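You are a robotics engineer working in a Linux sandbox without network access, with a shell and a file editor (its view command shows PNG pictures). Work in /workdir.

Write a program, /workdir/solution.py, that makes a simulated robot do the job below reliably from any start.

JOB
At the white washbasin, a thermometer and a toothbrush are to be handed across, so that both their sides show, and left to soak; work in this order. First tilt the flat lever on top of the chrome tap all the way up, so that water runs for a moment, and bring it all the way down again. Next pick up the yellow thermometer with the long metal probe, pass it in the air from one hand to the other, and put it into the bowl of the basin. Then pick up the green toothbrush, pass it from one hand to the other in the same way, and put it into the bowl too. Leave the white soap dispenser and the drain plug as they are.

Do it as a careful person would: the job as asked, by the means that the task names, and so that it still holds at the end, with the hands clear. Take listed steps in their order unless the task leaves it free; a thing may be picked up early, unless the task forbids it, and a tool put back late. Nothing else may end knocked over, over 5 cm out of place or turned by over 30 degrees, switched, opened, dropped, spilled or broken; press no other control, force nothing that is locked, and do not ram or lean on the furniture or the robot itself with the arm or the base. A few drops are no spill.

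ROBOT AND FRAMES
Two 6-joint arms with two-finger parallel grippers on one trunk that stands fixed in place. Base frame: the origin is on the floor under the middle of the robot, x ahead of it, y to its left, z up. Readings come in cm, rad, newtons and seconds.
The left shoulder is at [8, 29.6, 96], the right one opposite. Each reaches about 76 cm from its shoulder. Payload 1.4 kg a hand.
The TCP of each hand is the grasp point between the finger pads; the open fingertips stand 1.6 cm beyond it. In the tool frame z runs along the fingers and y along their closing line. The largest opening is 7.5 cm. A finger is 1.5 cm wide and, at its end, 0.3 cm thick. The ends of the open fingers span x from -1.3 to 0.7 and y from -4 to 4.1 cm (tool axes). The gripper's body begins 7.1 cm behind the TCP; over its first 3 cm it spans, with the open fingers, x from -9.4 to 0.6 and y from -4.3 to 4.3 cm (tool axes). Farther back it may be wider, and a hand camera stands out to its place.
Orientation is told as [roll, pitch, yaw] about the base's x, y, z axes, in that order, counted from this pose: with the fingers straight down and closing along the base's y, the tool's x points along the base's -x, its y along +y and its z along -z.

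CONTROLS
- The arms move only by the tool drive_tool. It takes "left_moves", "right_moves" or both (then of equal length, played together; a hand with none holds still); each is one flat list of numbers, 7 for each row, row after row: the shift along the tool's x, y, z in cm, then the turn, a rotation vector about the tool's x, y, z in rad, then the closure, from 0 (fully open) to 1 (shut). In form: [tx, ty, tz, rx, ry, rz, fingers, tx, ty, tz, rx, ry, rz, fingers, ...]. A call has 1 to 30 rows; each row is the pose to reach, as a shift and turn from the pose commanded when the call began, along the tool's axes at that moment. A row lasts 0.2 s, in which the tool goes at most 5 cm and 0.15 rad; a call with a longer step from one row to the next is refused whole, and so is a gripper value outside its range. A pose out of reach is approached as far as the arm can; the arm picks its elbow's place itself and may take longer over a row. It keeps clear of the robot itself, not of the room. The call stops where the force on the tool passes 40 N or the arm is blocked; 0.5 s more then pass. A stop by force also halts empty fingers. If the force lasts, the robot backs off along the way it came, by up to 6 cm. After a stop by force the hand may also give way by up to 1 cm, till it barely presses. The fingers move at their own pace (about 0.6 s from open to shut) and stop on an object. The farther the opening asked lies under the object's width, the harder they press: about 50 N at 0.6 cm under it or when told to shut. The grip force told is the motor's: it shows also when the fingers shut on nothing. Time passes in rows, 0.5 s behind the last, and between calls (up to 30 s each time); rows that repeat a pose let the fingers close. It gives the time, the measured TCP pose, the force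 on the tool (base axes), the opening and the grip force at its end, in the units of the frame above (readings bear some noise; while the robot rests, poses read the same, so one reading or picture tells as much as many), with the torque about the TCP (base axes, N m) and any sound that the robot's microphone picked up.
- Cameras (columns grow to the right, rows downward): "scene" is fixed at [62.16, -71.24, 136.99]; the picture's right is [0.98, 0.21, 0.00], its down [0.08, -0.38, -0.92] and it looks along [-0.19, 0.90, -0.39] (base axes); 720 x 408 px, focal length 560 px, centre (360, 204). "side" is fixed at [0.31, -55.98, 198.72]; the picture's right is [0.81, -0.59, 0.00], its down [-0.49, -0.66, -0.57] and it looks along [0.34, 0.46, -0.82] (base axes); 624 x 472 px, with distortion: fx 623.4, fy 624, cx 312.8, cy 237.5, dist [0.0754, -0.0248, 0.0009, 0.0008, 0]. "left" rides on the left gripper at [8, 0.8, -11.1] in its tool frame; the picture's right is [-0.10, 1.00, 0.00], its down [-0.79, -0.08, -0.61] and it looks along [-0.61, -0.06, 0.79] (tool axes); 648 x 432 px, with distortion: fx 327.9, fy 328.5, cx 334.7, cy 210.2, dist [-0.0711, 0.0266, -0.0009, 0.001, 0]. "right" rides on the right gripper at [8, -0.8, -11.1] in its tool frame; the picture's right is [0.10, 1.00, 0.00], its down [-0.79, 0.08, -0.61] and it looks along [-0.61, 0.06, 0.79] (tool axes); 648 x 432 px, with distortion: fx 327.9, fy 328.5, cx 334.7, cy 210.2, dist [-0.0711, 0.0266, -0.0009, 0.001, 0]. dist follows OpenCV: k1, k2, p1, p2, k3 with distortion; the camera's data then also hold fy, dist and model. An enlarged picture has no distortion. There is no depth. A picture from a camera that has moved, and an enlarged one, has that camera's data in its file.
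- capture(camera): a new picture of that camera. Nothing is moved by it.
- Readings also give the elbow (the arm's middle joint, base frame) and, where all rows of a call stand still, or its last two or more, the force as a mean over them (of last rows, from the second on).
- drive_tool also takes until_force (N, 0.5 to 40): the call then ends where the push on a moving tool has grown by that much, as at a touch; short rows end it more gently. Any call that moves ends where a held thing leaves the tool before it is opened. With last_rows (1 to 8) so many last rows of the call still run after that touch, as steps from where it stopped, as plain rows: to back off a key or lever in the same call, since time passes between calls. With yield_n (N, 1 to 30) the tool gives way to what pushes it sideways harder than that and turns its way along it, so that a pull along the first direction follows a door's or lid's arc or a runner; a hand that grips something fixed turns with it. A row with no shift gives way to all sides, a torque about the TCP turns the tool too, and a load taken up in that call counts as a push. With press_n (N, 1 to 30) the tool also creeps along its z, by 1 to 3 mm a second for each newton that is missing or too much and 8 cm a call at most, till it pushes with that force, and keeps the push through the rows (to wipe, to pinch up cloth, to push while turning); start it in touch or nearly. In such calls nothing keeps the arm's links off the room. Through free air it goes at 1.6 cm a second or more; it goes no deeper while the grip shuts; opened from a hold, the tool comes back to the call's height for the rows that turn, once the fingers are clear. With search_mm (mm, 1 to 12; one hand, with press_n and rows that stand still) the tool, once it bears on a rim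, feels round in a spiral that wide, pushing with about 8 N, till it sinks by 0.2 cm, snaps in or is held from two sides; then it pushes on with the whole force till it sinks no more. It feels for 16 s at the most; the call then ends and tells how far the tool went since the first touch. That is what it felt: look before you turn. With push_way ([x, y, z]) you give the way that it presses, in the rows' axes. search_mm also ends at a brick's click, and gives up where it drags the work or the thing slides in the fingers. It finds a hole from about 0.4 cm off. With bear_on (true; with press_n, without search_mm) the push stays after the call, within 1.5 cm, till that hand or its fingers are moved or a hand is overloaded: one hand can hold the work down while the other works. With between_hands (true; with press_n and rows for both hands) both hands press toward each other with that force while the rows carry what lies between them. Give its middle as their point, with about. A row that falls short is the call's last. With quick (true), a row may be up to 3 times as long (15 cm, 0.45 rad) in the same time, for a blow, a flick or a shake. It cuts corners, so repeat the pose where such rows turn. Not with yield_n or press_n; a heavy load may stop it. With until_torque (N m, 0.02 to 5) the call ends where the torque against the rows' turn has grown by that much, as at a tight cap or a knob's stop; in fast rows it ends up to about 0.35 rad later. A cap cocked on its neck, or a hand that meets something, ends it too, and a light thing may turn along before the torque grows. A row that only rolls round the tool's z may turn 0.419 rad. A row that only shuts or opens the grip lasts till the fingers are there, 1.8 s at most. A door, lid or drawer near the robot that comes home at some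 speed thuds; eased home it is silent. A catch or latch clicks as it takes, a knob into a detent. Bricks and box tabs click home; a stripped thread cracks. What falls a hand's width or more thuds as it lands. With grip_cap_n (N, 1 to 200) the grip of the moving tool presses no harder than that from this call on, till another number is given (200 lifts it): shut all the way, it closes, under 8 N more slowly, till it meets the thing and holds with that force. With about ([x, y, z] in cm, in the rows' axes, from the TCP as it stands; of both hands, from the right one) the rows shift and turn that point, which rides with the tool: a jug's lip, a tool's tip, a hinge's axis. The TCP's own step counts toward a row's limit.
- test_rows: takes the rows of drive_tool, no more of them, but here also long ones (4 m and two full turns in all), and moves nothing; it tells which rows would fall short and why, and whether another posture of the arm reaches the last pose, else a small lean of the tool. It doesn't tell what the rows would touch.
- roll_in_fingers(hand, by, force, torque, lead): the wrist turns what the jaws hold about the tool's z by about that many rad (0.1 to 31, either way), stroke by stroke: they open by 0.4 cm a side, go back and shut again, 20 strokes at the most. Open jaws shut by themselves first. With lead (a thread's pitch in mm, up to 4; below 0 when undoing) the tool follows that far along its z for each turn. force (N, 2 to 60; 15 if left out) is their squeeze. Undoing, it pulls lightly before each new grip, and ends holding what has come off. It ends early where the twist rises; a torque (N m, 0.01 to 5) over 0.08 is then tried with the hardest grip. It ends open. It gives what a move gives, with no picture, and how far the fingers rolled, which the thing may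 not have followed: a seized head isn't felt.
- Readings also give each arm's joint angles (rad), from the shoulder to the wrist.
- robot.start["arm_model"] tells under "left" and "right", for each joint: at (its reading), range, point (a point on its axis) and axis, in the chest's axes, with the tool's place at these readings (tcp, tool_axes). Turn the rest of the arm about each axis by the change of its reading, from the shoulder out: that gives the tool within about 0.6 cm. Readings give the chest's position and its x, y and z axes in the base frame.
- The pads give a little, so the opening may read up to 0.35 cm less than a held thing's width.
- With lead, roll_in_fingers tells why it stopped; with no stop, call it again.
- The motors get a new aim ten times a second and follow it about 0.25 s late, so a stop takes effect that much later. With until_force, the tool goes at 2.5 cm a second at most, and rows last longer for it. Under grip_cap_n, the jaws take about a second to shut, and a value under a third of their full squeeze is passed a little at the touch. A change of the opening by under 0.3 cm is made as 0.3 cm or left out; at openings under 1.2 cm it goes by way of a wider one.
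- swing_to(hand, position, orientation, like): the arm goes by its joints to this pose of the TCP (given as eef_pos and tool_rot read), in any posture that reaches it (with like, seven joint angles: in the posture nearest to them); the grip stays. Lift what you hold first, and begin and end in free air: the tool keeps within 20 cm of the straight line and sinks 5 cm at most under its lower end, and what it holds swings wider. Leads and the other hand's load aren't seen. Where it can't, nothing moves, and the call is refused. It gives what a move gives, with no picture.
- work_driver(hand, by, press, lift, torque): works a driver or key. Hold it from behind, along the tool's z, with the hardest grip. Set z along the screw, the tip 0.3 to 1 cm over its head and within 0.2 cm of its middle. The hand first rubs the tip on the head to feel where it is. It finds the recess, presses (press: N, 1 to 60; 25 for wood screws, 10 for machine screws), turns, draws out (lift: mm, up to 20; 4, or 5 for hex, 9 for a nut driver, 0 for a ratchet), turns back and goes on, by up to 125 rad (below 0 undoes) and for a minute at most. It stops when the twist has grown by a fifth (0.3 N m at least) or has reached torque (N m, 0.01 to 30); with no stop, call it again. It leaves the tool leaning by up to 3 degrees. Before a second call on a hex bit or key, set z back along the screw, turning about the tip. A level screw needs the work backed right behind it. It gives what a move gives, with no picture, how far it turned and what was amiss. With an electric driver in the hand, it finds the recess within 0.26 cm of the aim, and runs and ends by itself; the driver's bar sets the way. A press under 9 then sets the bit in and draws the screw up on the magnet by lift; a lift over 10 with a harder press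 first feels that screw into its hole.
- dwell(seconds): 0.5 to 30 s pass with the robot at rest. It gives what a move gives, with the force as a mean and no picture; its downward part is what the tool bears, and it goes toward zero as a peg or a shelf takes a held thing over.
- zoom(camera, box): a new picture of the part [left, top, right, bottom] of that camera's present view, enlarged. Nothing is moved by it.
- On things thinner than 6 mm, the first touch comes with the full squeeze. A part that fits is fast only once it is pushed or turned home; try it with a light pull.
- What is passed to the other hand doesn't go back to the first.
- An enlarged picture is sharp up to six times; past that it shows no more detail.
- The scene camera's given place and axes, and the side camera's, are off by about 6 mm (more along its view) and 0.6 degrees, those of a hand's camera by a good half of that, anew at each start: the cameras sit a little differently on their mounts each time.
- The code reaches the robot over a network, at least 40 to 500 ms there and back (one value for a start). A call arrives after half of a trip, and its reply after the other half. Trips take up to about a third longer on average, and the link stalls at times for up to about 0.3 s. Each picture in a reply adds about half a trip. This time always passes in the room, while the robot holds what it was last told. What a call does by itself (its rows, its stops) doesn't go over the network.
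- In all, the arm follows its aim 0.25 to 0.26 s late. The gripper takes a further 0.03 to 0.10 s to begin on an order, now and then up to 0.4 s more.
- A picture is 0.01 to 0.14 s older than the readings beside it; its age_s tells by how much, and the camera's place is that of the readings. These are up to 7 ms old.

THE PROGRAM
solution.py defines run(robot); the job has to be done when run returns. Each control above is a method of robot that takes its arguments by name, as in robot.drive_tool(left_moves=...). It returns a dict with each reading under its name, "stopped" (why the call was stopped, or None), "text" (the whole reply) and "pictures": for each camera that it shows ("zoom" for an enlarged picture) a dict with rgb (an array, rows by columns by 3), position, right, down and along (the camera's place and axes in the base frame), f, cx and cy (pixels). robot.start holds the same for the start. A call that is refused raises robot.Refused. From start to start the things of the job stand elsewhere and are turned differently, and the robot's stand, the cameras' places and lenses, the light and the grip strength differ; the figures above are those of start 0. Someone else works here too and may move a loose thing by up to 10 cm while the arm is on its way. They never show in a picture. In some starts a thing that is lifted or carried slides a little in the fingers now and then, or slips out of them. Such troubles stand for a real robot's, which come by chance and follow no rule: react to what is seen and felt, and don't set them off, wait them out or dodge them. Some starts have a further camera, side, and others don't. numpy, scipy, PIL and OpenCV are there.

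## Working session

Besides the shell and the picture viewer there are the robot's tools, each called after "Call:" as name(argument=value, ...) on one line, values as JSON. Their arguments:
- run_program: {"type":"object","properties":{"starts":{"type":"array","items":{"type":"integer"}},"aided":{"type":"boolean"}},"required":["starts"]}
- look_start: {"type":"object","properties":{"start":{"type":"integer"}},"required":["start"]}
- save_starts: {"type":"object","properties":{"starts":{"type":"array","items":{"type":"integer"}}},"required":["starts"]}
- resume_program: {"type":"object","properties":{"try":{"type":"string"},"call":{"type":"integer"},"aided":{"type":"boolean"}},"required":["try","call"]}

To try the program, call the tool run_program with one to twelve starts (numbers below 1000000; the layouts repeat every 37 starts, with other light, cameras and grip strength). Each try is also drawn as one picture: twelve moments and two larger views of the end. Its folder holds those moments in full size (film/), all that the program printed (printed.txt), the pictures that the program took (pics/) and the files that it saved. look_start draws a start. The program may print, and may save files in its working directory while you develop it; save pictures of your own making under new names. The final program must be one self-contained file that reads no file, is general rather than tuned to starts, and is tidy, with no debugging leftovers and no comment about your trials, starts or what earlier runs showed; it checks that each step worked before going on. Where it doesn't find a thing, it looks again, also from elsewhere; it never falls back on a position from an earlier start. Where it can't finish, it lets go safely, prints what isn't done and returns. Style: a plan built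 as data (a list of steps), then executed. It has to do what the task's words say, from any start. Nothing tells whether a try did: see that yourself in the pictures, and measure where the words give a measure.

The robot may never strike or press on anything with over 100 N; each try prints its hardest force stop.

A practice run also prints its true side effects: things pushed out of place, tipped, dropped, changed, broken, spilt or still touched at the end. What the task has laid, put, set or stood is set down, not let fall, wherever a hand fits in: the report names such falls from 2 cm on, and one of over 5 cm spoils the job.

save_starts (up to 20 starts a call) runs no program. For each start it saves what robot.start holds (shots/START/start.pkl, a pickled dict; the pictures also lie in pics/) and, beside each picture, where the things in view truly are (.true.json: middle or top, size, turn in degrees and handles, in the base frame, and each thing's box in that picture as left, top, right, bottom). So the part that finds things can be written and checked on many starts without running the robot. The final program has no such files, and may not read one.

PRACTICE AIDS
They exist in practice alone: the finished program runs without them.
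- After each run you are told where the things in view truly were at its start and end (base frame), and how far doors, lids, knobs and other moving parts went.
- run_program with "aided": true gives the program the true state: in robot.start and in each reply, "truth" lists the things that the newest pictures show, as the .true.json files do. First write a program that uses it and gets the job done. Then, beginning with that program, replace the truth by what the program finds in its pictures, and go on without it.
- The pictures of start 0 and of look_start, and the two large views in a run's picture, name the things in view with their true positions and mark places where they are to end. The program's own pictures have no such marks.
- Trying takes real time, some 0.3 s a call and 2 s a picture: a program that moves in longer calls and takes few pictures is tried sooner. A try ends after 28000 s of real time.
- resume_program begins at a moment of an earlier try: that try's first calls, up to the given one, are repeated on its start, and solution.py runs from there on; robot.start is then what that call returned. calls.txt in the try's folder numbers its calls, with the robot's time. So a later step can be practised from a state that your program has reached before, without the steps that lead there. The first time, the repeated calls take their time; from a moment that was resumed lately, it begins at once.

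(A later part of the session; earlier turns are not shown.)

Call:
run_program(starts=[300,301,302,303,304,305,306,307,308,309,310,311])

```text
start 300: the program ran to its end; ended at 470 s after 175 calls; force stops 0; side effects: none; picture: runs/034_start300/film.png
truly, at the start (base frame, cm): basin tap lever middle [65.4, 1.8, 100.6], turned to -0.0 degrees (shut 0.0, open 28.0); bath thermometer middle [55.9, 14.8, 86.3], turned 135.0 degrees; washbasin middle [55.2, -8.9, 79.8], turned 45.0 degrees; toothbrush middle [52.5, 10.4, 86.6], turned 135.0 degrees; toilet roll middle [38.9, 28.3, 67.7], turned 45.0 degrees; washstand upper drawer middle [46.8, -17.2, 67.9], slid to 0.0 (shut 0.0, open 26.0); bath thermometer button middle [61.6, 9.1, 87.3], slid to -0.0 (shut 0.0, open 0.3); flush plate small button middle [31.8, 43.7, 103.8], slid to -0.0 (shut 0.0, open 0.3); pop-up plug middle [55.5, -11.0, 77.7], slid to 0.0 (shut 0.0, open 1.4); flush plate large button middle [24.9, 50.5, 103.8], slid to -0.0 (shut 0.0, open 0.3); basin tap collar middle [66.6, 3.0, 98.9], turned to -0.0 degrees (shut -45.0, open 45.0)
truly, at the end (base frame, cm): basin tap lever middle [65.4, 1.8, 100.6], turned to 0.0 degrees (shut 0.0, open 28.0); bath thermometer middle [50.0, -16.5, 76.6], turned -39.0 degrees; washbasin middle [55.2, -8.9, 79.8], turned 45.0 degrees; toothbrush middle [46.8, -3.4, 77.5], turned -150.0 degrees; flush plate small button middle [31.8, 43.7, 103.8], slid to -0.0 (shut 0.0, open 0.3); toilet roll middle [38.9, 28.3, 67.7], turned 45.0 degrees; bath thermometer button middle [43.8, -11.3, 77.8], slid to -0.0 (shut 0.0, open 0.3); flush plate large button middle [24.9, 50.5, 103.8], slid to -0.0 (shut 0.0, open 0.3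); pop-up plug middle [55.5, -11.0, 77.4], slid to 0.26 (shut 0.0, open 1.4); basin tap collar middle [66.6, 3.0, 98.9], turned to 0.2 degrees (shut -45.0, open 45.0); washstand upper drawer middle [46.8, -17.2, 67.9], slid to 0.0 (shut 0.0, open 26.0); white hand soap dispenser pump middle [85.6, -13.0, 102.7], slid to -0.0 (shut 0.0, open 1.4); hand soap dispenser middle [84.8, -12.4, 92.9], turned 45.0 degrees
truly, parts that move: basin tap lever turns from 0 (shut) to 28 (open) degrees: -0 at the start, -0 to 28 on the way, 0 at the end; washstand upper drawer slides from 0 (shut) to 260 (open) mm: 0 at the start, 0 to 0 on the way, 0 at the end; bath thermometer button slides from 0 (shut) to 3 (open) mm: -0 at the start, -0 to -0 on the way, -0 at the end; flush plate small button slides from 0 (shut) to 3 (open) mm: -0 at the start, -0 to -0 on the way, -0 at the end; pop-up plug slides from 0 (shut) to 14 (open) mm: 0 at the start, 0 to 2.6 on the way, 2.6 at the end; flush plate large button slides from 0 (shut) to 3 (open) mm: -0 at the start, -0 to -0 on the way, -0 at the end; basin tap collar turns from -45 (shut) to 45 (open) degrees: -0 at the start, -0 to 0.2 on the way, 0.2 at the end; white hand soap dispenser pump slides from 0 (shut) to 14 (open) mm: -0 at the start, -0 to -0 on the way, -0 at the end

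start 301: the program ran to its end; ended at 253 s after 91 calls; force stops 0; side effects: none; picture: runs/034_start301/film.png
truly, at the start (base frame, cm): basin tap lever middle [65.4, 1.8, 100.6], turned to -0.0 degrees (shut 0.0, open 28.0); bath thermometer middle [60.1, 11.2, 86.3], turned -37.0 degrees; washbasin middle [55.2, -8.9, 79.8], turned 45.0 degrees; toothbrush middle [53.9, 9.0, 86.6], turned 135.0 degrees; bath thermometer button middle [53.7, 16.1, 87.3], slid to -0.0 (shut 0.0, open 0.3); toilet roll middle [38.9, 28.3, 67.7], turned 45.0 degrees; washstand upper drawer middle [46.8, -17.2, 67.9], slid to 0.0 (shut 0.0, open 26.0); pop-up plug middle [55.5, -11.0, 77.7], slid to 0.0 (shut 0.0, open 1.4); flush plate small button middle [31.8, 43.7, 103.8], slid to -0.0 (shut 0.0, open 0.3); flush plate large button middle [24.9, 50.5, 103.8], slid to -0.0 (shut 0.0, open 0.3); basin tap collar middle [66.6, 3.0, 98.9], turned to -0.0 degrees (shut -45.0, open 45.0)
truly, at the end (base frame, cm): basin tap lever middle [65.4, 1.7, 100.6], turned to -0.0 degrees (shut 0.0, open 28.0); bath thermometer middle [48.7, -12.1, 76.7], turned -45.0 degrees; washbasin middle [55.2, -8.9, 79.8], turned 45.0 degrees; toothbrush middle [47.6, -15.7, 76.7], turned 131.0 degrees; flush plate small button middle [31.8, 43.7, 103.8], slid to -0.0 (shut 0.0, open 0.3); toilet roll middle [38.9, 28.3, 67.7], turned 45.0 degrees; flush plate large button middle [24.9, 50.5, 103.8], slid to -0.0 (shut 0.0, open 0.3); pop-up plug middle [55.5, -11.0, 77.6], slid to 0.0 (shut 0.0, open 1.4); bath thermometer button middle [42.9, -6.5, 76.3], slid to -0.0 (shut 0.0, open 0.3); basin tap collar middle [66.6, 3.0, 98.9], turned to 1.0 degrees (shut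 -45.0, open 45.0); washstand upper drawer middle [46.8, -17.2, 67.9], slid to 0.0 (shut 0.0, open 26.0); white hand soap dispenser pump middle [87.1, -14.8, 102.7], slid to -0.0 (shut 0.0, open 1.4)
truly, parts that move: basin tap lever turns from 0 (shut) to 28 (open) degrees: -0 at the start, -0 to 28 on the way, -0 at the end; bath thermometer button slides from 0 (shut) to 3 (open) mm: -0 at the start, -0 to -0 on the way, -0 at the end; washstand upper drawer slides from 0 (shut) to 260 (open) mm: 0 at the start, 0 to 0 on the way, 0 at the end; pop-up plug slides from 0 (shut) to 14 (open) mm: 0 at the start, 0 to 0 on the way, 0 at the end; flush plate small button slides from 0 (shut) to 3 (open) mm: -0 at the start, -0 to -0 on the way, -0 at the end; flush plate large button slides from 0 (shut) to 3 (open) mm: -0 at the start, -0 to -0 on the way, -0 at the end; basin tap collar turns from -45 (shut) to 45 (open) degrees: -0 at the start, -0 to 1.1 on the way, 1 at the end; white hand soap dispenser pump slides from 0 (shut) to 14 (open) mm: -0 at the start, -0 to -0 on the way, -0 at the end

start 302: the program ran to its end; ended at 274 s after 90 calls; force stops 0; side effects: none; picture: runs/034_start302/film.png
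truly, at the start (base frame, cm): basin tap lever middle [65.4, 1.8, 100.6], turned to -0.0 degrees (shut 0.0, open 28.0); bath thermometer middle [61.5, 12.1, 86.3], turned -43.0 degrees; washbasin middle [55.2, -8.9, 79.8], turned 45.0 degrees; toothbrush middle [52.3, 10.6, 86.6], turned 135.0 degrees; bath thermometer button middle [55.6, 17.6, 87.2], slid to -0.0 (shut 0.0, open 0.3); toilet roll middle [38.9, 28.3, 67.7], turned 45.0 degrees; washstand upper drawer middle [46.8, -17.2, 67.9], slid to 0.0 (shut 0.0, open 26.0); pop-up plug middle [55.5, -11.0, 77.7], slid to 0.0 (shut 0.0, open 1.4); flush plate small button middle [31.8, 43.7, 103.8], slid to -0.0 (shut 0.0, open 0.3); flush plate large button middle [24.9, 50.5, 103.8], slid to -0.0 (shut 0.0, open 0.3); basin tap collar middle [66.6, 3.0, 98.9], turned to -0.0 degrees (shut -45.0, open 45.0)
truly, at the end (base frame, cm): basin tap lever middle [65.4, 1.7, 100.6], turned to -0.0 degrees (shut 0.0, open 28.0); bath thermometer middle [49.0, -11.7, 76.7], turned 118.0 degrees; washbasin middle [55.2, -8.9, 79.8], turned 45.0 degrees; toothbrush middle [45.3, -11.9, 76.7], turned -54.0 degrees; flush plate small button middle [31.8, 43.7, 103.8], slid to -0.0 (shut 0.0, open 0.3); toilet roll middle [38.9, 28.3, 67.7], turned 45.0 degrees; flush plate large button middle [24.9, 50.5, 103.8], slid to -0.0 (shut 0.0, open 0.3); pop-up plug middle [55.5, -11.0, 77.6], slid to 0.0 (shut 0.0, open 1.4); basin tap collar middle [66.6, 3.0, 98.9], turned to 1.4 degrees (shut -45.0, open 45.0); washstand upper drawer middle [46.8, -17.2, 67.9], slid to 0.0 (shut 0.0, open 26.0); white hand soap dispenser pump middle [85.4, -12.6, 102.7], slid to -0.0 (shut 0.0, open 1.4); hand soap dispenser middle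 [84.6, -12.2, 92.9], turned 45.0 degrees
truly, parts that move: basin tap lever turns from 0 (shut) to 28 (open) degrees: -0 at the start, -0 to 28 on the way, -0 at the end; bath thermometer button slides from 0 (shut) to 3 (open) mm: -0 at the start, -0 to -0 on the way, -0 at the end; washstand upper drawer slides from 0 (shut) to 260 (open) mm: 0 at the start, 0 to 0 on the way, 0 at the end; pop-up plug slides from 0 (shut) to 14 (open) mm: 0 at the start, 0 to 0 on the way, 0 at the end; flush plate small button slides from 0 (shut) to 3 (open) mm: -0 at the start, -0 to -0 on the way, -0 at the end; flush plate large button slides from 0 (shut) to 3 (open) mm: -0 at the start, -0 to -0 on the way, -0 at the end; basin tap collar turns from -45 (shut) to 45 (open) degrees: -0 at the start, -0 to 1.5 on the way, 1.4 at the end; white hand soap dispenser pump slides from 0 (shut) to 14 (open) mm: -0 at the start, -0 to -0 on the way, -0 at the end

start 303: the program ran to its end; ended at 238 s after 95 calls; force stops 0; side effects: none; picture: runs/034_start303/film.png
truly, at the start (base frame, cm): basin tap lever middle [65.4, 1.8, 100.6], turned to -0.0 degrees (shut 0.0, open 28.0); bath thermometer middle [53.6, 14.4, 86.4], turned -46.0 degrees; washbasin middle [55.2, -8.9, 79.8], turned 45.0 degrees; toothbrush middle [52.6, 10.3, 86.6], turned 135.0 degrees; bath thermometer button middle [48.1, 20.2, 87.3], slid to -0.0 (shut 0.0, open 0.3); toilet roll middle [38.9, 28.3, 67.7], turned 45.0 degrees; washstand upper drawer middle [46.8, -17.2, 67.9], slid to 0.0 (shut 0.0, open 26.0); pop-up plug middle [55.5, -11.0, 77.7], slid to 0.0 (shut 0.0, open 1.4); flush plate small button middle [31.8, 43.7, 103.8], slid to -0.0 (shut 0.0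, open 0.3); flush plate large button middle [24.9, 50.5, 103.8], slid to -0.0 (shut 0.0, open 0.3); basin tap collar middle [66.6, 3.0, 98.9], turned to -0.0 degrees (shut -45.0, open 45.0)
truly, at the end (base frame, cm): basin tap lever middle [65.4, 1.8, 100.6], turned to -0.0 degrees (shut 0.0, open 28.0); bath thermometer middle [47.6, -13.2, 76.8], turned -45.0 degrees; washbasin middle [55.2, -8.9, 79.8], turned 45.0 degrees; toothbrush middle [47.6, -16.0, 76.9], turned 135.0 degrees; flush plate small button middle [31.8, 43.7, 103.8], slid to -0.0 (shut 0.0, open 0.3); toilet roll middle [38.9, 28.3, 67.7], turned 45.0 degrees; flush plate large button middle [24.9, 50.5, 103.8], slid to -0.0 (shut 0.0, open 0.3); pop-up plug middle [55.5, -11.0, 77.6], slid to 0.0 (shut 0.0, open 1.4); bath thermometer button middle [41.9, -7.6, 76.3], slid to -0.0 (shut 0.0, open 0.3); basin tap collar middle [66.6, 3.0, 98.9], turned to 0.2 degrees (shut -45.0, open 45.0); washstand upper drawer middle [46.8, -17.2, 67.9], slid to 0.0 (shut 0.0, open 26.0); white hand soap dispenser pump middle [85.7, -13.1, 102.7], slid to -0.0 (shut 0.0, open 1.4); hand soap dispenser middle [84.9, -12.6, 92.9], turned 45.0 degrees
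truly, parts that move: basin tap lever turns from 0 (shut) to 28 (open) degrees: -0 at the start, -0 to 28 on the way, -0 at the end; bath thermometer button slides from 0 (shut) to 3 (open) mm: -0 at the start, -0 to -0 on the way, -0 at the end; washstand upper drawer slides from 0 (shut) to 260 (open) mm: 0 at the start, 0 to 0 on the way, 0 at the end; pop-up plug slides from 0 (shut) to 14 (open) mm: 0 at the start, 0 to 0 on the way, 0 at the end; flush plate small button slides from 0 (shut) to 3 (open) mm: -0 at the start, -0 to -0 on the way, -0 at the end; flush plate large button slides from 0 (shut) to 3 (open) mm: -0 at the start, -0 to -0 on the way, -0 at the end; basin tap collar turns from -45 (shut) to 45 (open) degrees: -0 at the start, -0 to 0.2 on the way, 0.2 at the end; white hand soap dispenser pump slides from 0 (shut) to 14 (open) mm: -0 at the start, -0 to -0 on the way, -0 at the end

start 304: the program ran to its end; ended at 265 s after 97 calls; force stops 0; side effects: none; picture: runs/034_start304/film.png
truly, at the start (base frame, cm): basin tap lever middle [68.9, -1.8, 100.6], turned to -0.0 degrees (shut 0.0, open 28.0); bath thermometer middle [58.5, 12.2, 86.3], turned 135.0 degrees; washbasin middle [58.8, -12.4, 79.8], turned 45.0 degrees; toothbrush middle [55.1, 7.8, 86.6], turned 135.0 degrees; toilet roll middle [42.4, 24.7, 67.7], turned 45.0 degrees; flush plate small button middle [35.3, 40.1, 103.8], slid to -0.0 (shut 0.0, open 0.3); washstand upper drawer middle [50.3, -20.8, 67.9], slid to 0.0 (shut 0.0, open 26.0); pop-up plug middle [59.0, -14.5, 77.7], slid to 0.0 (shut 0.0, open 1.4); bath thermometer button middle [64.2, 6.5, 87.3], slid to -0.0 (shut 0.0, open 0.3); flush plate large button middle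 [28.5, 47.0, 103.8], slid to -0.0 (shut 0.0, open 0.3); basin tap collar middle [70.1, -0.6, 98.9], turned to -0.0 degrees (shut -45.0, open 45.0)
truly, at the end (base frame, cm): basin tap lever middle [68.9, -1.8, 100.6], turned to -0.0 degrees (shut 0.0, open 28.0); bath thermometer middle [52.3, -18.4, 76.8], turned 135.0 degrees; washbasin middle [58.8, -12.4, 79.8], turned 45.0 degrees; toothbrush middle [48.1, -6.7, 77.7], turned -134.0 degrees; flush plate small button middle [35.3, 40.1, 103.8], slid to -0.0 (shut 0.0, open 0.3); toilet roll middle [42.4, 24.7, 67.7], turned 45.0 degrees; flush plate large button middle [28.5, 47.0, 103.8], slid to -0.0 (shut 0.0, open 0.3); bath thermometer button middle [57.9, -24.2, 76.3], slid to -0.0 (shut 0.0, open 0.3); pop-up plug middle [59.0, -14.5, 77.6], slid to 0.01 (shut 0.0, open 1.4); basin tap collar middle [70.1, -0.6, 98.9], turned to -0.0 degrees (shut -45.0, open 45.0); washstand upper drawer middle [50.3, -20.8, 67.9], slid to 0.0 (shut 0.0, open 26.0); white hand soap dispenser pump middle [88.2, -15.4, 102.7], slid to -0.0 (shut 0.0, open 1.4); hand soap dispenser middle [87.4, -15.0, 92.9], turned 45.0 degrees
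truly, parts that move: basin tap lever turns from 0 (shut) to 28 (open) degrees: -0 at the start, -0 to 28 on the way, -0 at the end; flush plate small button slides from 0 (shut) to 3 (open) mm: -0 at the start, -0 to -0 on the way, -0 at the end; washstand upper drawer slides from 0 (shut) to 260 (open) mm: 0 at the start, 0 to 0 on the way, 0 at the end; pop-up plug slides from 0 (shut) to 14 (open) mm: 0 at the start, 0 to 0.1 on the way, 0.1 at the end; bath thermometer button slides from 0 (shut) to 3 (open) mm: -0 at the start, -0 to -0 on the way, -0 at the end; flush plate large button slides from 0 (shut) to 3 (open) mm: -0 at the start, -0 to -0 on the way, -0 at the end; basin tap collar turns from -45 (shut) to 45 (open) degrees: -0 at the start, -0 to 0.3 on the way, -0 at the end; white hand soap dispenser pump slides from 0 (shut) to 14 (open) mm: -0 at the start, -0 to -0 on the way, -0 at the end

start 305: the program ran to its end; ended at 241 s after 92 calls; force stops 0; side effects: none; picture: runs/034_start305/film.png
truly, at the start (base frame, cm): basin tap lever middle [65.4, 1.8, 100.6], turned to -0.0 degrees (shut 0.0, open 28.0); bath thermometer middle [57.4, 16.1, 86.3], turned -43.0 degrees; washbasin middle [55.2, -8.9, 79.8], turned 45.0 degrees; toothbrush middle [52.6, 10.4, 86.6], turned 135.0 degrees; bath thermometer button middle [51.6, 21.6, 87.2], slid to -0.0 (shut 0.0, open 0.3); toilet roll middle [38.9, 28.3, 67.7], turned 45.0 degrees; washstand upper drawer middle [46.8, -17.2, 67.9], slid to 0.0 (shut 0.0, open 26.0); flush plate small button middle [31.8, 43.7, 103.8], slid to -0.0 (shut 0.0, open 0.3); pop-up plug middle [55.5, -11.0, 77.7], slid to 0.0 (shut 0.0, open 1.4); flush plate large button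 middle [24.9, 50.5, 103.8], slid to -0.0 (shut 0.0, open 0.3); basin tap collar middle [66.6, 3.0, 98.9], turned to -0.0 degrees (shut -45.0, open 45.0)
truly, at the end (base frame, cm): basin tap lever middle [65.4, 1.8, 100.6], turned to 0.0 degrees (shut 0.0, open 28.0); bath thermometer middle [48.6, -12.1, 76.7], turned -44.0 degrees; washbasin middle [55.2, -8.9, 79.8], turned 45.0 degrees; toothbrush middle [49.0, -15.3, 76.8], turned 137.0 degrees; flush plate small button middle [31.8, 43.7, 103.8], slid to -0.0 (shut 0.0, open 0.3); toilet roll middle [38.9, 28.3, 67.7], turned 45.0 degrees; flush plate large button middle [24.9, 50.5, 103.8], slid to -0.0 (shut 0.0, open 0.3); pop-up plug middle [55.5, -11.0, 77.6], slid to 0.01 (shut 0.0, open 1.4); bath thermometer button middle [42.8, -6.5, 76.3], slid to -0.0 (shut 0.0, open 0.3); basin tap collar middle [66.6, 3.0, 98.9], turned to 0.2 degrees (shut -45.0, open 45.0); washstand upper drawer middle [46.8, -17.2, 67.9], slid to 0.0 (shut 0.0, open 26.0); white hand soap dispenser pump middle [85.7, -13.0, 102.7], slid to -0.0 (shut 0.0, open 1.4); hand soap dispenser middle [84.8, -12.5, 92.9], turned 45.0 degrees
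truly, parts that move: basin tap lever turns from 0 (shut) to 28 (open) degrees: -0 at the start, -0 to 28 on the way, 0 at the end; bath thermometer button slides from 0 (shut) to 3 (open) mm: -0 at the start, -0 to -0 on the way, -0 at the end; washstand upper drawer slides from 0 (shut) to 260 (open) mm: 0 at the start, 0 to 0 on the way, 0 at the end; flush plate small button slides from 0 (shut) to 3 (open) mm: -0 at the start, -0 to -0 on the way, -0 at the end; pop-up plug slides from 0 (shut) to 14 (open) mm: 0 at the start, 0 to 0.1 on the way, 0.1 at the end; flush plate large button slides from 0 (shut) to 3 (open) mm: -0 at the start, -0 to -0 on the way, -0 at the end; basin tap collar turns from -45 (shut) to 45 (open) degrees: -0 at the start, -0 to 0.2 on the way, 0.2 at the end; white hand soap dispenser pump slides from 0 (shut) to 14 (open) mm: -0 at the start, -0 to -0 on the way, -0 at the end

start 306: the program ran to its end; ended at 250 s after 96 calls; force stops 0; side effects: none; picture: runs/034_start306/film.png
truly, at the start (base frame, cm): basin tap lever middle [65.4, 1.8, 100.6], turned to -0.0 degrees (shut 0.0, open 28.0); bath thermometer middle [58.4, 15.0, 86.3], turned 124.0 degrees; washbasin middle [55.2, -8.9, 79.8], turned 45.0 degrees; toothbrush middle [52.1, 10.9, 86.6], turned 135.0 degrees; toilet roll middle [38.9, 28.3, 67.7], turned 45.0 degrees; washstand upper drawer middle [46.8, -17.2, 67.9], slid to 0.0 (shut 0.0, open 26.0); flush plate small button middle [31.8, 43.7, 103.8], slid to -0.0 (shut 0.0, open 0.3); pop-up plug middle [55.5, -11.0, 77.7], slid to 0.0 (shut 0.0, open 1.4); bath thermometer button middle [62.9, 8.4, 87.3], slid to -0.0 (shut 0.0, open 0.3); flush plate large button middle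 [24.9, 50.5, 103.8], slid to -0.0 (shut 0.0, open 0.3); basin tap collar middle [66.6, 3.0, 98.9], turned to -0.0 degrees (shut -45.0, open 45.0)
truly, at the end (base frame, cm): basin tap lever middle [65.4, 1.8, 100.6], turned to -0.0 degrees (shut 0.0, open 28.0); bath thermometer middle [49.2, -14.7, 76.8], turned -59.0 degrees; washbasin middle [55.2, -8.9, 79.8], turned 45.0 degrees; toothbrush middle [45.1, -13.5, 76.9], turned -52.0 degrees; flush plate small button middle [31.8, 43.7, 103.8], slid to -0.0 (shut 0.0, open 0.3); toilet roll middle [38.9, 28.3, 67.7], turned 45.0 degrees; flush plate large button middle [24.9, 50.5, 103.8], slid to -0.0 (shut 0.0, open 0.3); pop-up plug middle [55.5, -11.0, 77.6], slid to 0.0 (shut 0.0, open 1.4); bath thermometer button middle [45.0, -7.8, 76.1], slid to -0.0 (shut 0.0, open 0.3); basin tap collar middle [66.6, 3.0, 98.9], turned to 0.2 degrees (shut -45.0, open 45.0); washstand upper drawer middle [46.8, -17.2, 67.9], slid to 0.0 (shut 0.0, open 26.0); white hand soap dispenser pump middle [85.2, -12.4, 102.7], slid to -0.0 (shut 0.0, open 1.4); hand soap dispenser middle [84.4, -12.0, 92.9], turned 45.0 degrees
truly, parts that move: basin tap lever turns from 0 (shut) to 28 (open) degrees: -0 at the start, -0 to 28 on the way, -0 at the end; washstand upper drawer slides from 0 (shut) to 260 (open) mm: 0 at the start, 0 to 0 on the way, 0 at the end; flush plate small button slides from 0 (shut) to 3 (open) mm: -0 at the start, -0 to -0 on the way, -0 at the end; pop-up plug slides from 0 (shut) to 14 (open) mm: 0 at the start, 0 to 0 on the way, 0 at the end; bath thermometer button slides from 0 (shut) to 3 (open) mm: -0 at the start, -0 to -0 on the way, -0 at the end; flush plate large button slides from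 0 (shut) to 3 (open) mm: -0 at the start, -0 to -0 on the way, -0 at the end; basin tap collar turns from -45 (shut) to 45 (open) degrees: -0 at the start, -0 to 0.2 on the way, 0.2 at the end; white hand soap dispenser pump slides from 0 (shut) to 14 (open) mm: -0 at the start, -0 to -0 on the way, -0 at the end

start 307: the program ran to its end; ended at 267 s after 108 calls; force stops 0; side effects: none; picture: runs/034_start307/film.png
truly, at the start (base frame, cm): basin tap lever middle [68.9, -1.8, 100.6], turned to -0.0 degrees (shut 0.0, open 28.0); bath thermometer middle [56.3, 16.0, 86.3], turned -46.0 degrees; washbasin middle [58.8, -12.4, 79.8], turned 45.0 degrees; toothbrush middle [56.3, 6.6, 86.6], turned 135.0 degrees; bath thermometer button middle [50.8, 21.8, 87.2], slid to -0.0 (shut 0.0, open 0.3); toilet roll middle [42.4, 24.7, 67.7], turned 45.0 degrees; flush plate small button middle [35.3, 40.1, 103.8], slid to -0.0 (shut 0.0, open 0.3); washstand upper drawer middle [50.3, -20.8, 67.9], slid to 0.0 (shut 0.0, open 26.0); pop-up plug middle [59.0, -14.5, 77.7], slid to 0.0 (shut 0.0, open 1.4); flush plate large button middle [28.5, 47.0, 103.8], slid to -0.0 (shut 0.0, open 0.3); basin tap collar middle [70.1, -0.6, 98.9], turned to -0.0 degrees (shut -45.0, open 45.0)
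truly, at the end (base frame, cm): basin tap lever middle [68.9, -1.8, 100.6], turned to -0.0 degrees (shut 0.0, open 28.0); bath thermometer middle [52.0, -15.8, 76.7], turned -45.0 degrees; washbasin middle [58.8, -12.4, 79.8], turned 45.0 degrees; toothbrush middle [52.5, -18.8, 76.8], turned 137.0 degrees; flush plate small button middle [35.3, 40.1, 103.8], slid to -0.0 (shut 0.0, open 0.3); toilet roll middle [42.4, 24.7, 67.7], turned 45.0 degrees; flush plate large button middle [28.5, 47.0, 103.8], slid to -0.0 (shut 0.0, open 0.3); pop-up plug middle [59.0, -14.5, 77.6], slid to 0.0 (shut 0.0, open 1.4); basin tap collar middle [70.1, -0.6, 98.9], turned to 0.1 degrees (shut -45.0, open 45.0); washstand upper drawer middle [50.3, -20.8, 67.9], slid to 0.0 (shut 0.0, open 26.0); white hand soap dispenser pump middle [89.4, -16.8, 102.7], slid to -0.0 (shut 0.0, open 1.4); hand soap dispenser middle [88.6, -16.3, 92.9], turned 45.0 degrees
truly, parts that move: basin tap lever turns from 0 (shut) to 28 (open) degrees: -0 at the start, -0 to 28 on the way, -0 at the end; bath thermometer button slides from 0 (shut) to 3 (open) mm: -0 at the start, -0 to -0 on the way, -0 at the end; flush plate small button slides from 0 (shut) to 3 (open) mm: -0 at the start, -0 to -0 on the way, -0 at the end; washstand upper drawer slides from 0 (shut) to 260 (open) mm: 0 at the start, 0 to 0 on the way, 0 at the end; pop-up plug slides from 0 (shut) to 14 (open) mm: 0 at the start, 0 to 0 on the way, 0 at the end; flush plate large button slides from 0 (shut) to 3 (open) mm: -0 at the start, -0 to -0 on the way, -0 at the end; basin tap collar turns from -45 (shut) to 45 (open) degrees: -0 at the start, -0 to 0.2 on the way, 0.1 at the end; white hand soap dispenser pump slides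 from 0 (shut) to 14 (open) mm: -0 at the start, -0 to -0 on the way, -0 at the end

start 308: the program ran to its end; ended at 250 s after 92 calls; force stops 0; side effects: none; picture: runs/034_start308/film.png
truly, at the start (base frame, cm): basin tap lever middle [68.9, -1.8, 100.6], turned to -0.0 degrees (shut 0.0, open 28.0); bath thermometer middle [64.8, 7.5, 86.3], turned -22.0 degrees; washbasin middle [58.8, -12.4, 79.8], turned 45.0 degrees; toothbrush middle [56.7, 6.3, 86.6], turned 135.0 degrees; toilet roll middle [42.4, 24.7, 67.7], turned 45.0 degrees; washstand upper drawer middle [50.3, -20.8, 67.9], slid to 0.0 (shut 0.0, open 26.0); pop-up plug middle [59.0, -14.5, 77.7], slid to 0.0 (shut 0.0, open 1.4); flush plate large button middle [28.5, 47.0, 103.8], slid to -0.0 (shut 0.0, open 0.3); basin tap collar middle [70.1, -0.6, 98.9], turned to -0.0 degrees (shut -45.0, open 45.0)
truly, at the end (base frame, cm): basin tap lever middle [68.9, -1.8, 100.6], turned to 0.0 degrees (shut 0.0, open 28.0); bath thermometer middle [52.3, -15.7, 76.7], turned -45.0 degrees; washbasin middle [58.8, -12.4, 79.8], turned 45.0 degrees; toothbrush middle [51.5, -19.6, 76.7], turned 133.0 degrees; flush plate small button middle [35.3, 40.1, 103.8], slid to -0.0 (shut 0.0, open 0.3); toilet roll middle [42.4, 24.7, 67.7], turned 45.0 degrees; flush plate large button middle [28.5, 47.0, 103.8], slid to -0.0 (shut 0.0, open 0.3); pop-up plug middle [59.0, -14.5, 77.6], slid to 0.0 (shut 0.0, open 1.4); basin tap collar middle [70.1, -0.6, 98.9], turned to 0.2 degrees (shut -45.0, open 45.0); washstand upper drawer middle [50.3, -20.8, 67.9], slid to 0.0 (shut 0.0, open 26.0); white hand soap dispenser pump middle [89.8, -17.1, 102.7], slid to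 -0.0 (shut 0.0, open 1.4); hand soap dispenser middle [89.0, -16.6, 92.9], turned 45.0 degrees
truly, parts that move: basin tap lever turns from 0 (shut) to 28 (open) degrees: -0 at the start, -0 to 28 on the way, 0 at the end; washstand upper drawer slides from 0 (shut) to 260 (open) mm: 0 at the start, 0 to 0 on the way, 0 at the end; pop-up plug slides from 0 (shut) to 14 (open) mm: 0 at the start, 0 to 0 on the way, 0 at the end; flush plate large button slides from 0 (shut) to 3 (open) mm: -0 at the start, -0 to -0 on the way, -0 at the end; basin tap collar turns from -45 (shut) to 45 (open) degrees: -0 at the start, -0 to 0.2 on the way, 0.2 at the end; bath thermometer button slides from 0 (shut) to 3 (open) mm: -0 at the start, -0 to -0 on the way, -0 at the end; flush plate small button slides from 0 (shut) to 3 (open) mm: -0 at the start, -0 to -0 on the way, -0 at the end; white hand soap dispenser pump slides from 0 (shut) to 14 (open) mm: -0 at the start, -0 to -0 on the way, -0 at the end

start 309: the program ran to its end; ended at 245 s after 97 calls; force stops 0; side effects: none; picture: runs/034_start309/film.png
truly, at the start (base frame, cm): basin tap lever middle [65.4, 1.8, 100.6], turned to -0.0 degrees (shut 0.0, open 28.0); bath thermometer middle [56.0, 14.6, 86.3], turned 135.0 degrees; washbasin middle [55.2, -8.9, 79.8], turned 45.0 degrees; toothbrush middle [52.6, 10.3, 86.6], turned 135.0 degrees; toilet roll middle [38.9, 28.3, 67.7], turned 45.0 degrees; washstand upper drawer middle [46.8, -17.2, 67.9], slid to 0.0 (shut 0.0, open 26.0); bath thermometer button middle [61.7, 9.0, 87.3], slid to -0.0 (shut 0.0, open 0.3); pop-up plug middle [55.5, -11.0, 77.7], slid to 0.0 (shut 0.0, open 1.4); flush plate small button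 middle [31.8, 43.7, 103.8], slid to -0.0 (shut 0.0, open 0.3); flush plate large button middle [24.9, 50.5, 103.8], slid to -0.0 (shut 0.0, open 0.3); basin tap collar middle [66.6, 3.0, 98.9], turned to -0.0 degrees (shut -45.0, open 45.0)
truly, at the end (base frame, cm): basin tap lever middle [65.4, 1.8, 100.6], turned to 0.0 degrees (shut 0.0, open 28.0); bath thermometer middle [50.6, -16.7, 76.8], turned 150.0 degrees; washbasin middle [55.2, -8.9, 79.8], turned 45.0 degrees; toothbrush middle [46.4, -3.6, 77.4], turned -150.0 degrees; flush plate small button middle [31.8, 43.7, 103.8], slid to -0.0 (shut 0.0, open 0.3); toilet roll middle [38.9, 28.3, 67.7], turned 45.0 degrees; flush plate large button middle [24.9, 50.5, 103.8], slid to -0.0 (shut 0.0, open 0.3); pop-up plug middle [55.5, -11.0, 77.6], slid to 0.01 (shut 0.0, open 1.4); bath thermometer button middle [57.6, -20.8, 76.2], slid to -0.0 (shut 0.0, open 0.3); basin tap collar middle [66.6, 3.0, 98.9], turned to 0.2 degrees (shut -45.0, open 45.0); washstand upper drawer middle [46.8, -17.2, 67.9], slid to 0.0 (shut 0.0, open 26.0); white hand soap dispenser pump middle [85.7, -13.1, 102.7], slid to -0.0 (shut 0.0, open 1.4)
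truly, parts that move: basin tap lever turns from 0 (shut) to 28 (open) degrees: -0 at the start, -0 to 28 on the way, 0 at the end; washstand upper drawer slides from 0 (shut) to 260 (open) mm: 0 at the start, 0 to 0 on the way, 0 at the end; bath thermometer button slides from 0 (shut) to 3 (open) mm: -0 at the start, -0 to -0 on the way, -0 at the end; pop-up plug slides from 0 (shut) to 14 (open) mm: 0 at the start, 0 to 0.1 on the way, 0.1 at the end; flush plate small button slides from 0 (shut) to 3 (open) mm: -0 at the start, -0 to -0 on the way, -0 at the end; flush plate large button slides from 0 (shut) to 3 (open) mm: -0 at the start, -0 to -0 on the way, -0 at the end; basin tap collar turns from -45 (shut) to 45 (open) degrees: -0 at the start, -0 to 0.2 on the way, 0.2 at the end; white hand soap dispenser pump slides from 0 (shut) to 14 (open) mm: -0 at the start, -0 to -0 on the way, -0 at the end

start 310: the program ran to its end; ended at 241 s after 88 calls; force stops 0; side effects: none; picture: runs/034_start310/film.png
truly, at the start (base frame, cm): basin tap lever middle [65.4, 1.8, 100.6], turned to -0.0 degrees (shut 0.0, open 28.0); bath thermometer middle [55.5, 18.0, 86.3], turned 130.0 degrees; washbasin middle [55.2, -8.9, 79.8], turned 45.0 degrees; toothbrush middle [54.1, 8.9, 86.6], turned 135.0 degrees; toilet roll middle [38.9, 28.3, 67.7], turned 45.0 degrees; bath thermometer button middle [60.7, 11.8, 87.3], slid to -0.0 (shut 0.0, open 0.3); washstand upper drawer middle [46.8, -17.2, 67.9], slid to 0.0 (shut 0.0, open 26.0); flush plate small button middle [31.8, 43.7, 103.8], slid to -0.0 (shut 0.0, open 0.3); pop-up plug middle [55.5, -11.0, 77.7], slid to 0.0 (shut 0.0, open 1.4); flush plate large button middle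 [24.9, 50.5, 103.8], slid to -0.0 (shut 0.0, open 0.3); basin tap collar middle [66.6, 3.0, 98.9], turned to -0.0 degrees (shut -45.0, open 45.0)
truly, at the end (base frame, cm): basin tap lever middle [65.4, 1.8, 100.6], turned to 0.0 degrees (shut 0.0, open 28.0); bath thermometer middle [50.3, -16.3, 76.8], turned 149.0 degrees; washbasin middle [55.2, -8.9, 79.8], turned 45.0 degrees; toothbrush middle [46.4, -3.2, 77.5], turned -150.0 degrees; flush plate small button middle [31.8, 43.7, 103.8], slid to -0.0 (shut 0.0, open 0.3); toilet roll middle [38.9, 28.3, 67.7], turned 45.0 degrees; flush plate large button middle [24.9, 50.5, 103.8], slid to -0.0 (shut 0.0, open 0.3); pop-up plug middle [55.5, -11.0, 77.6], slid to 0.0 (shut 0.0, open 1.4); bath thermometer button middle [57.1, -20.5, 76.2], slid to -0.0 (shut 0.0, open 0.3); basin tap collar middle [66.6, 3.0, 98.9], turned to 0.2 degrees (shut -45.0, open 45.0); washstand upper drawer middle [46.8, -17.2, 67.9], slid to 0.0 (shut 0.0, open 26.0); white hand soap dispenser pump middle [87.3, -14.9, 102.7], slid to -0.0 (shut 0.0, open 1.4)
truly, parts that move: basin tap lever turns from 0 (shut) to 28 (open) degrees: -0 at the start, -0 to 28 on the way, 0 at the end; bath thermometer button slides from 0 (shut) to 3 (open) mm: -0 at the start, -0 to 0.4 on the way, -0 at the end; washstand upper drawer slides from 0 (shut) to 260 (open) mm: 0 at the start, 0 to 0 on the way, 0 at the end; flush plate small button slides from 0 (shut) to 3 (open) mm: -0 at the start, -0 to -0 on the way, -0 at the end; pop-up plug slides from 0 (shut) to 14 (open) mm: 0 at the start, 0 to 0 on the way, 0 at the end; flush plate large button slides from 0 (shut) to 3 (open) mm: -0 at the start, -0 to -0 on the way, -0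 at the end; basin tap collar turns from -45 (shut) to 45 (open) degrees: -0 at the start, -0 to 0.2 on the way, 0.2 at the end; white hand soap dispenser pump slides from 0 (shut) to 14 (open) mm: -0 at the start, -0 to -0 on the way, -0 at the end

start 311: the program ran to its end; ended at 404 s after 171 calls; force stops 0; side effects: none; picture: runs/034_start311/film.png
truly, at the start (base frame, cm): basin tap lever middle [65.4, 1.8, 100.6], turned to -0.0 degrees (shut 0.0, open 28.0); bath thermometer middle [56.8, 16.2, 86.3], turned -35.0 degrees; washbasin middle [55.2, -8.9, 79.8], turned 45.0 degrees; toothbrush middle [51.2, 14.1, 86.6], turned 135.0 degrees; bath thermometer button middle [50.3, 20.9, 87.3], slid to -0.0 (shut 0.0, open 0.3); toilet roll middle [38.9, 28.3, 67.7], turned 45.0 degrees; washstand upper drawer middle [46.8, -17.2, 67.9], slid to 0.0 (shut 0.0, open 26.0); pop-up plug middle [55.5, -11.0, 77.7], slid to 0.0 (shut 0.0, open 1.4); flush plate small button middle [31.8, 43.7, 103.8], slid to -0.0 (shut 0.0, open 0.3); flush plate large button middle [24.9, 50.5, 103.8], slid to -0.0 (shut 0.0, open 0.3); basin tap collar middle [66.6, 3.0, 98.9], turned to -0.0 degrees (shut -45.0, open 45.0)
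truly, at the end (base frame, cm): basin tap lever middle [65.4, 1.8, 100.6], turned to -0.0 degrees (shut 0.0, open 28.0); bath thermometer middle [52.2, -17.2, 76.8], turned -42.0 degrees; washbasin middle [55.2, -8.9, 79.8], turned 45.0 degrees; toothbrush middle [47.7, -4.7, 76.9], turned -180.0 degrees; flush plate small button middle [31.8, 43.7, 103.8], slid to -0.0 (shut 0.0, open 0.3); toilet roll middle [38.9, 28.3, 67.7], turned 45.0 degrees; bath thermometer button middle [46.1, -11.8, 76.2], slid to -0.0 (shut 0.0, open 0.3); flush plate large button middle [24.9, 50.5, 103.8], slid to -0.0 (shut 0.0, open 0.3); pop-up plug middle [55.5, -11.0, 77.6], slid to 0.0 (shut 0.0, open 1.4); basin tap collar middle [66.6, 3.0, 98.9], turned to 0.1 degrees (shut -45.0, open 45.0); washstand upper drawer middle [46.8, -17.2, 67.9], slid to 0.0 (shut 0.0, open 26.0); white hand soap dispenser pump middle [84.4, -11.6, 102.7], slid to -0.0 (shut 0.0, open 1.4); hand soap dispenser middle [83.6, -11.2, 92.9], turned 45.0 degrees
truly, parts that move: basin tap lever turns from 0 (shut) to 28 (open) degrees: -0 at the start, -0 to 28 on the way, -0 at the end; bath thermometer button slides from 0 (shut) to 3 (open) mm: -0 at the start, -0 to -0 on the way, -0 at the end; washstand upper drawer slides from 0 (shut) to 260 (open) mm: 0 at the start, 0 to 0 on the way, 0 at the end; pop-up plug slides from 0 (shut) to 14 (open) mm: 0 at the start, 0 to 0 on the way, 0 at the end; flush plate small button slides from 0 (shut) to 3 (open) mm: -0 at the start, -0 to -0 on the way, -0 at the end; flush plate large button slides from 0 (shut) to 3 (open) mm: -0 at the start, -0 to -0 on the way, -0 at the end; basin tap collar turns from -45 (shut) to 45 (open) degrees: -0 at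 the start, -0 to 0.1 on the way, 0.1 at the end; white hand soap dispenser pump slides from 0 (shut) to 14 (open) mm: -0 at the start, -0 to -0 on the way, -0 at the end
```

View /workdir/runs/034_start300/film.png

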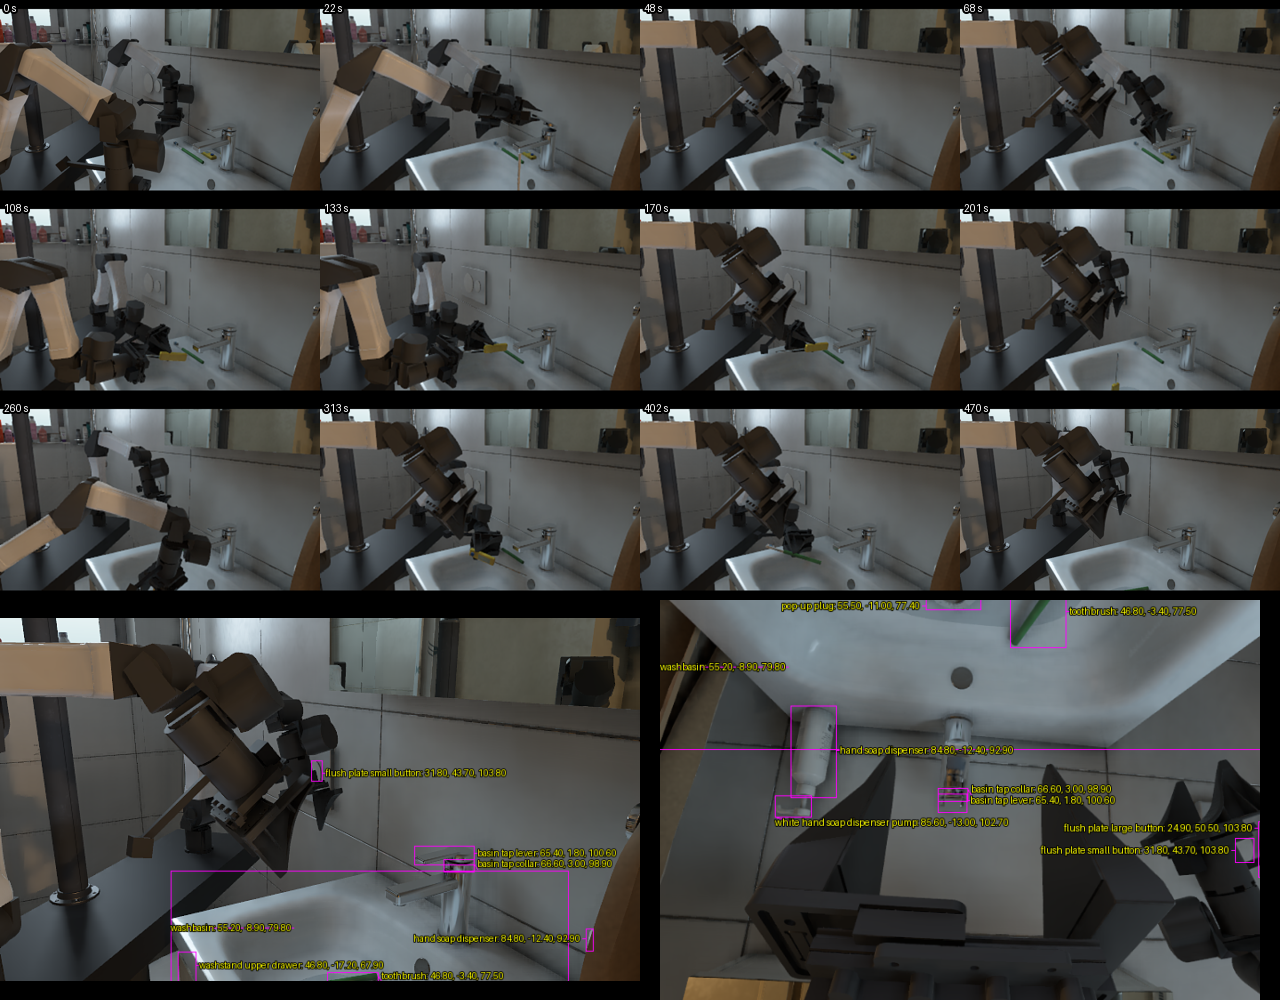

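View /workdir/runs/034_start311/film.png

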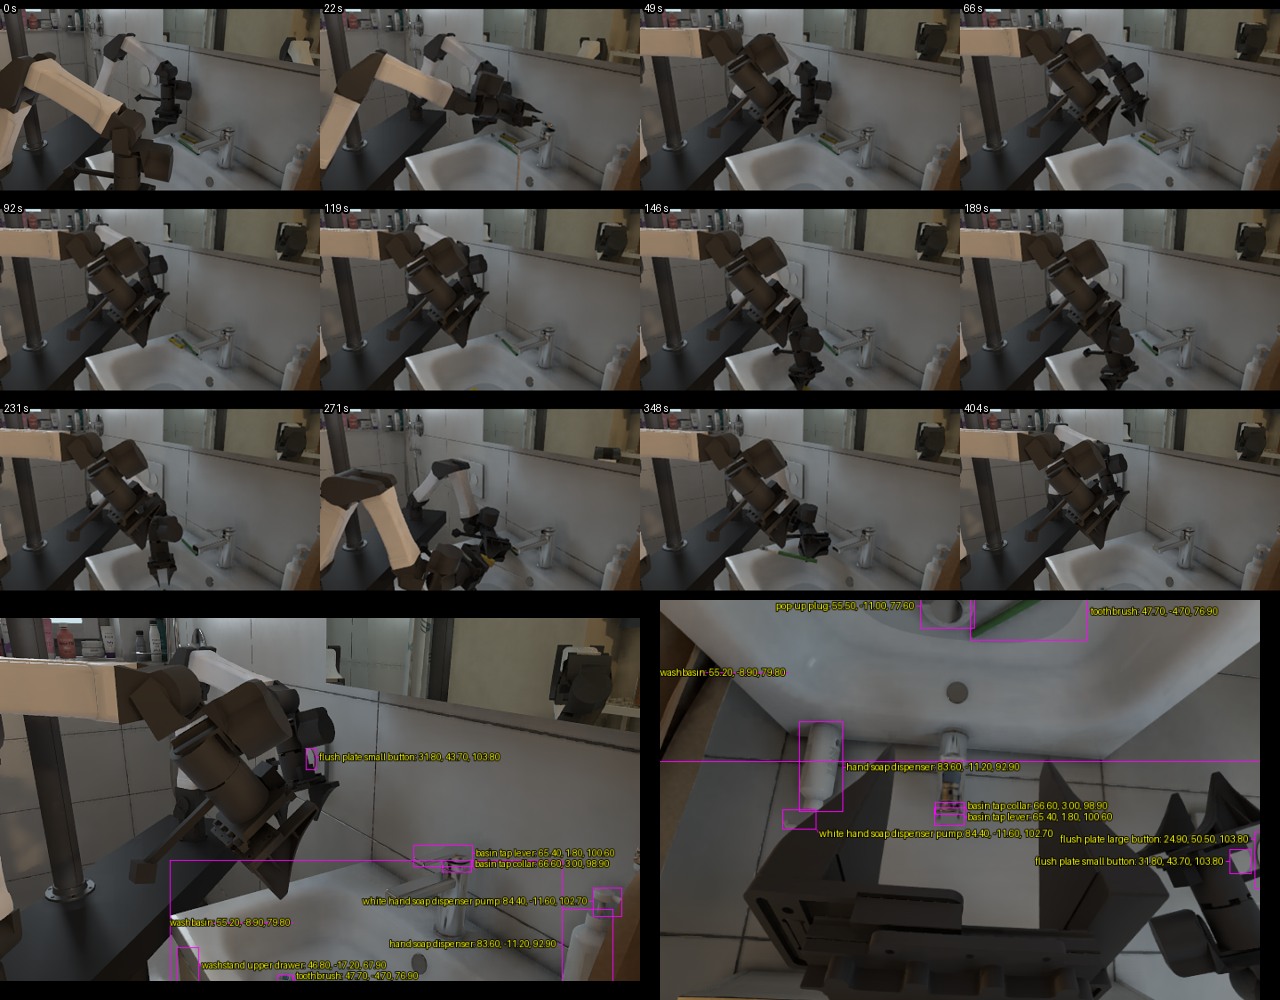

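```bash
cd /workdir; cat runs/034_*/printed.txt | head; ls runs/034_start300/pics | grep png | tr '\n' ' '; echo; ls runs/034_start311/pics | grep png | tr '\n' ' '; echo; grep -hv "drive_tool$\|capture$\|dwell$" runs/034_*/calls.txt | head; cat mont.py
```

```text
000_left.png 000_right.png 000_scene.png 000_side.png 004_right.png 007_right.png 023_right.png 026_left.png 029_left.png 031_left.png 035_left.png 041_left.png 044_left.png 046_left.png 049_right.png 051_right.png 053_right.png 059_left.png 062_right.png 064_right.png 066_right.png 072_left.png 075_right.png 077_right.png 080_right.png 088_left.png 089_left.png 091_left.png 092_left.png 094_left.png 095_left.png 106_right.png 108_left.png 111_right.png 115_right.png 120_left.png 125_right.png 130_left.png 132_left.png 134_left.png 139_left.png 144_left.png 147_left.png 149_right.png 153_right.png 156_right.png 164_right.png 167_right.png 172_right.png 177_left.png 179_left.png 184_left.png 187_left.png 189_right.png 191_right.png 193_right.png 201_right.png 204_right.png 210_right.png 
000_left.png 000_right.png 000_scene.png 000_side.png 003_right.png 006_right.png 024_right.png 027_left.png 030_left.png 032_left.png 037_left.png 043_left.png 050_right.png 053_left.png 055_left.png 061_left.png 068_right.png 070_left.png 073_left.png 075_left.png 078_left.png 085_left.png 091_right.png 093_left.png 096_right.png 100_left.png 102_left.png 107_left.png 114_left.png 117_left.png 122_left.png 126_left.png 130_left.png 136_left.png 140_left.png 142_right.png 144_right.png 147_right.png 156_right.png 158_right.png 165_right.png 170_left.png 174_left.png 179_left.png 183_left.png 185_right.png 187_right.png 189_right.png 197_right.png 200_right.png 205_right.png 
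import sys,cv2,numpy as np
def montage(files,cols,out,scale=1.0,labels=None):
    ims=[]
    for i,f in enumerate(files):
        im=cv2.imread(f) if isinstance(f,str) else f.copy()
        im=cv2.resize(im,None,fx=scale,fy=scale,interpolation=cv2.INTER_AREA if scale<1 else cv2.INTER_CUBIC)
        lab=labels[i] if labels else (f[-30:] if isinstance(f,str) else str(i))
        cv2.putText(im,lab,(3,12),0,0.4,(0,255,255),1)
        ims.append(im)
    h=max(i.shape[0] for i in ims); w=max(i.shape[1] for i in ims)
    rows=(len(ims)+cols-1)//cols
    M=np.zeros((rows*h,cols*w,3),np.uint8)
    for k,i in enumerate(ims): M[(k//cols)*h:(k//cols)*h+i.shape[0],(k%cols)*w:(k%cols)*w+i.shape[1]]=i
    cv2.imwrite(out,M)
if __name__=='__main__':
    montage(sys.argv[4:],int(sys.argv[2]),sys.argv[1],float(sys.argv[3]))
```

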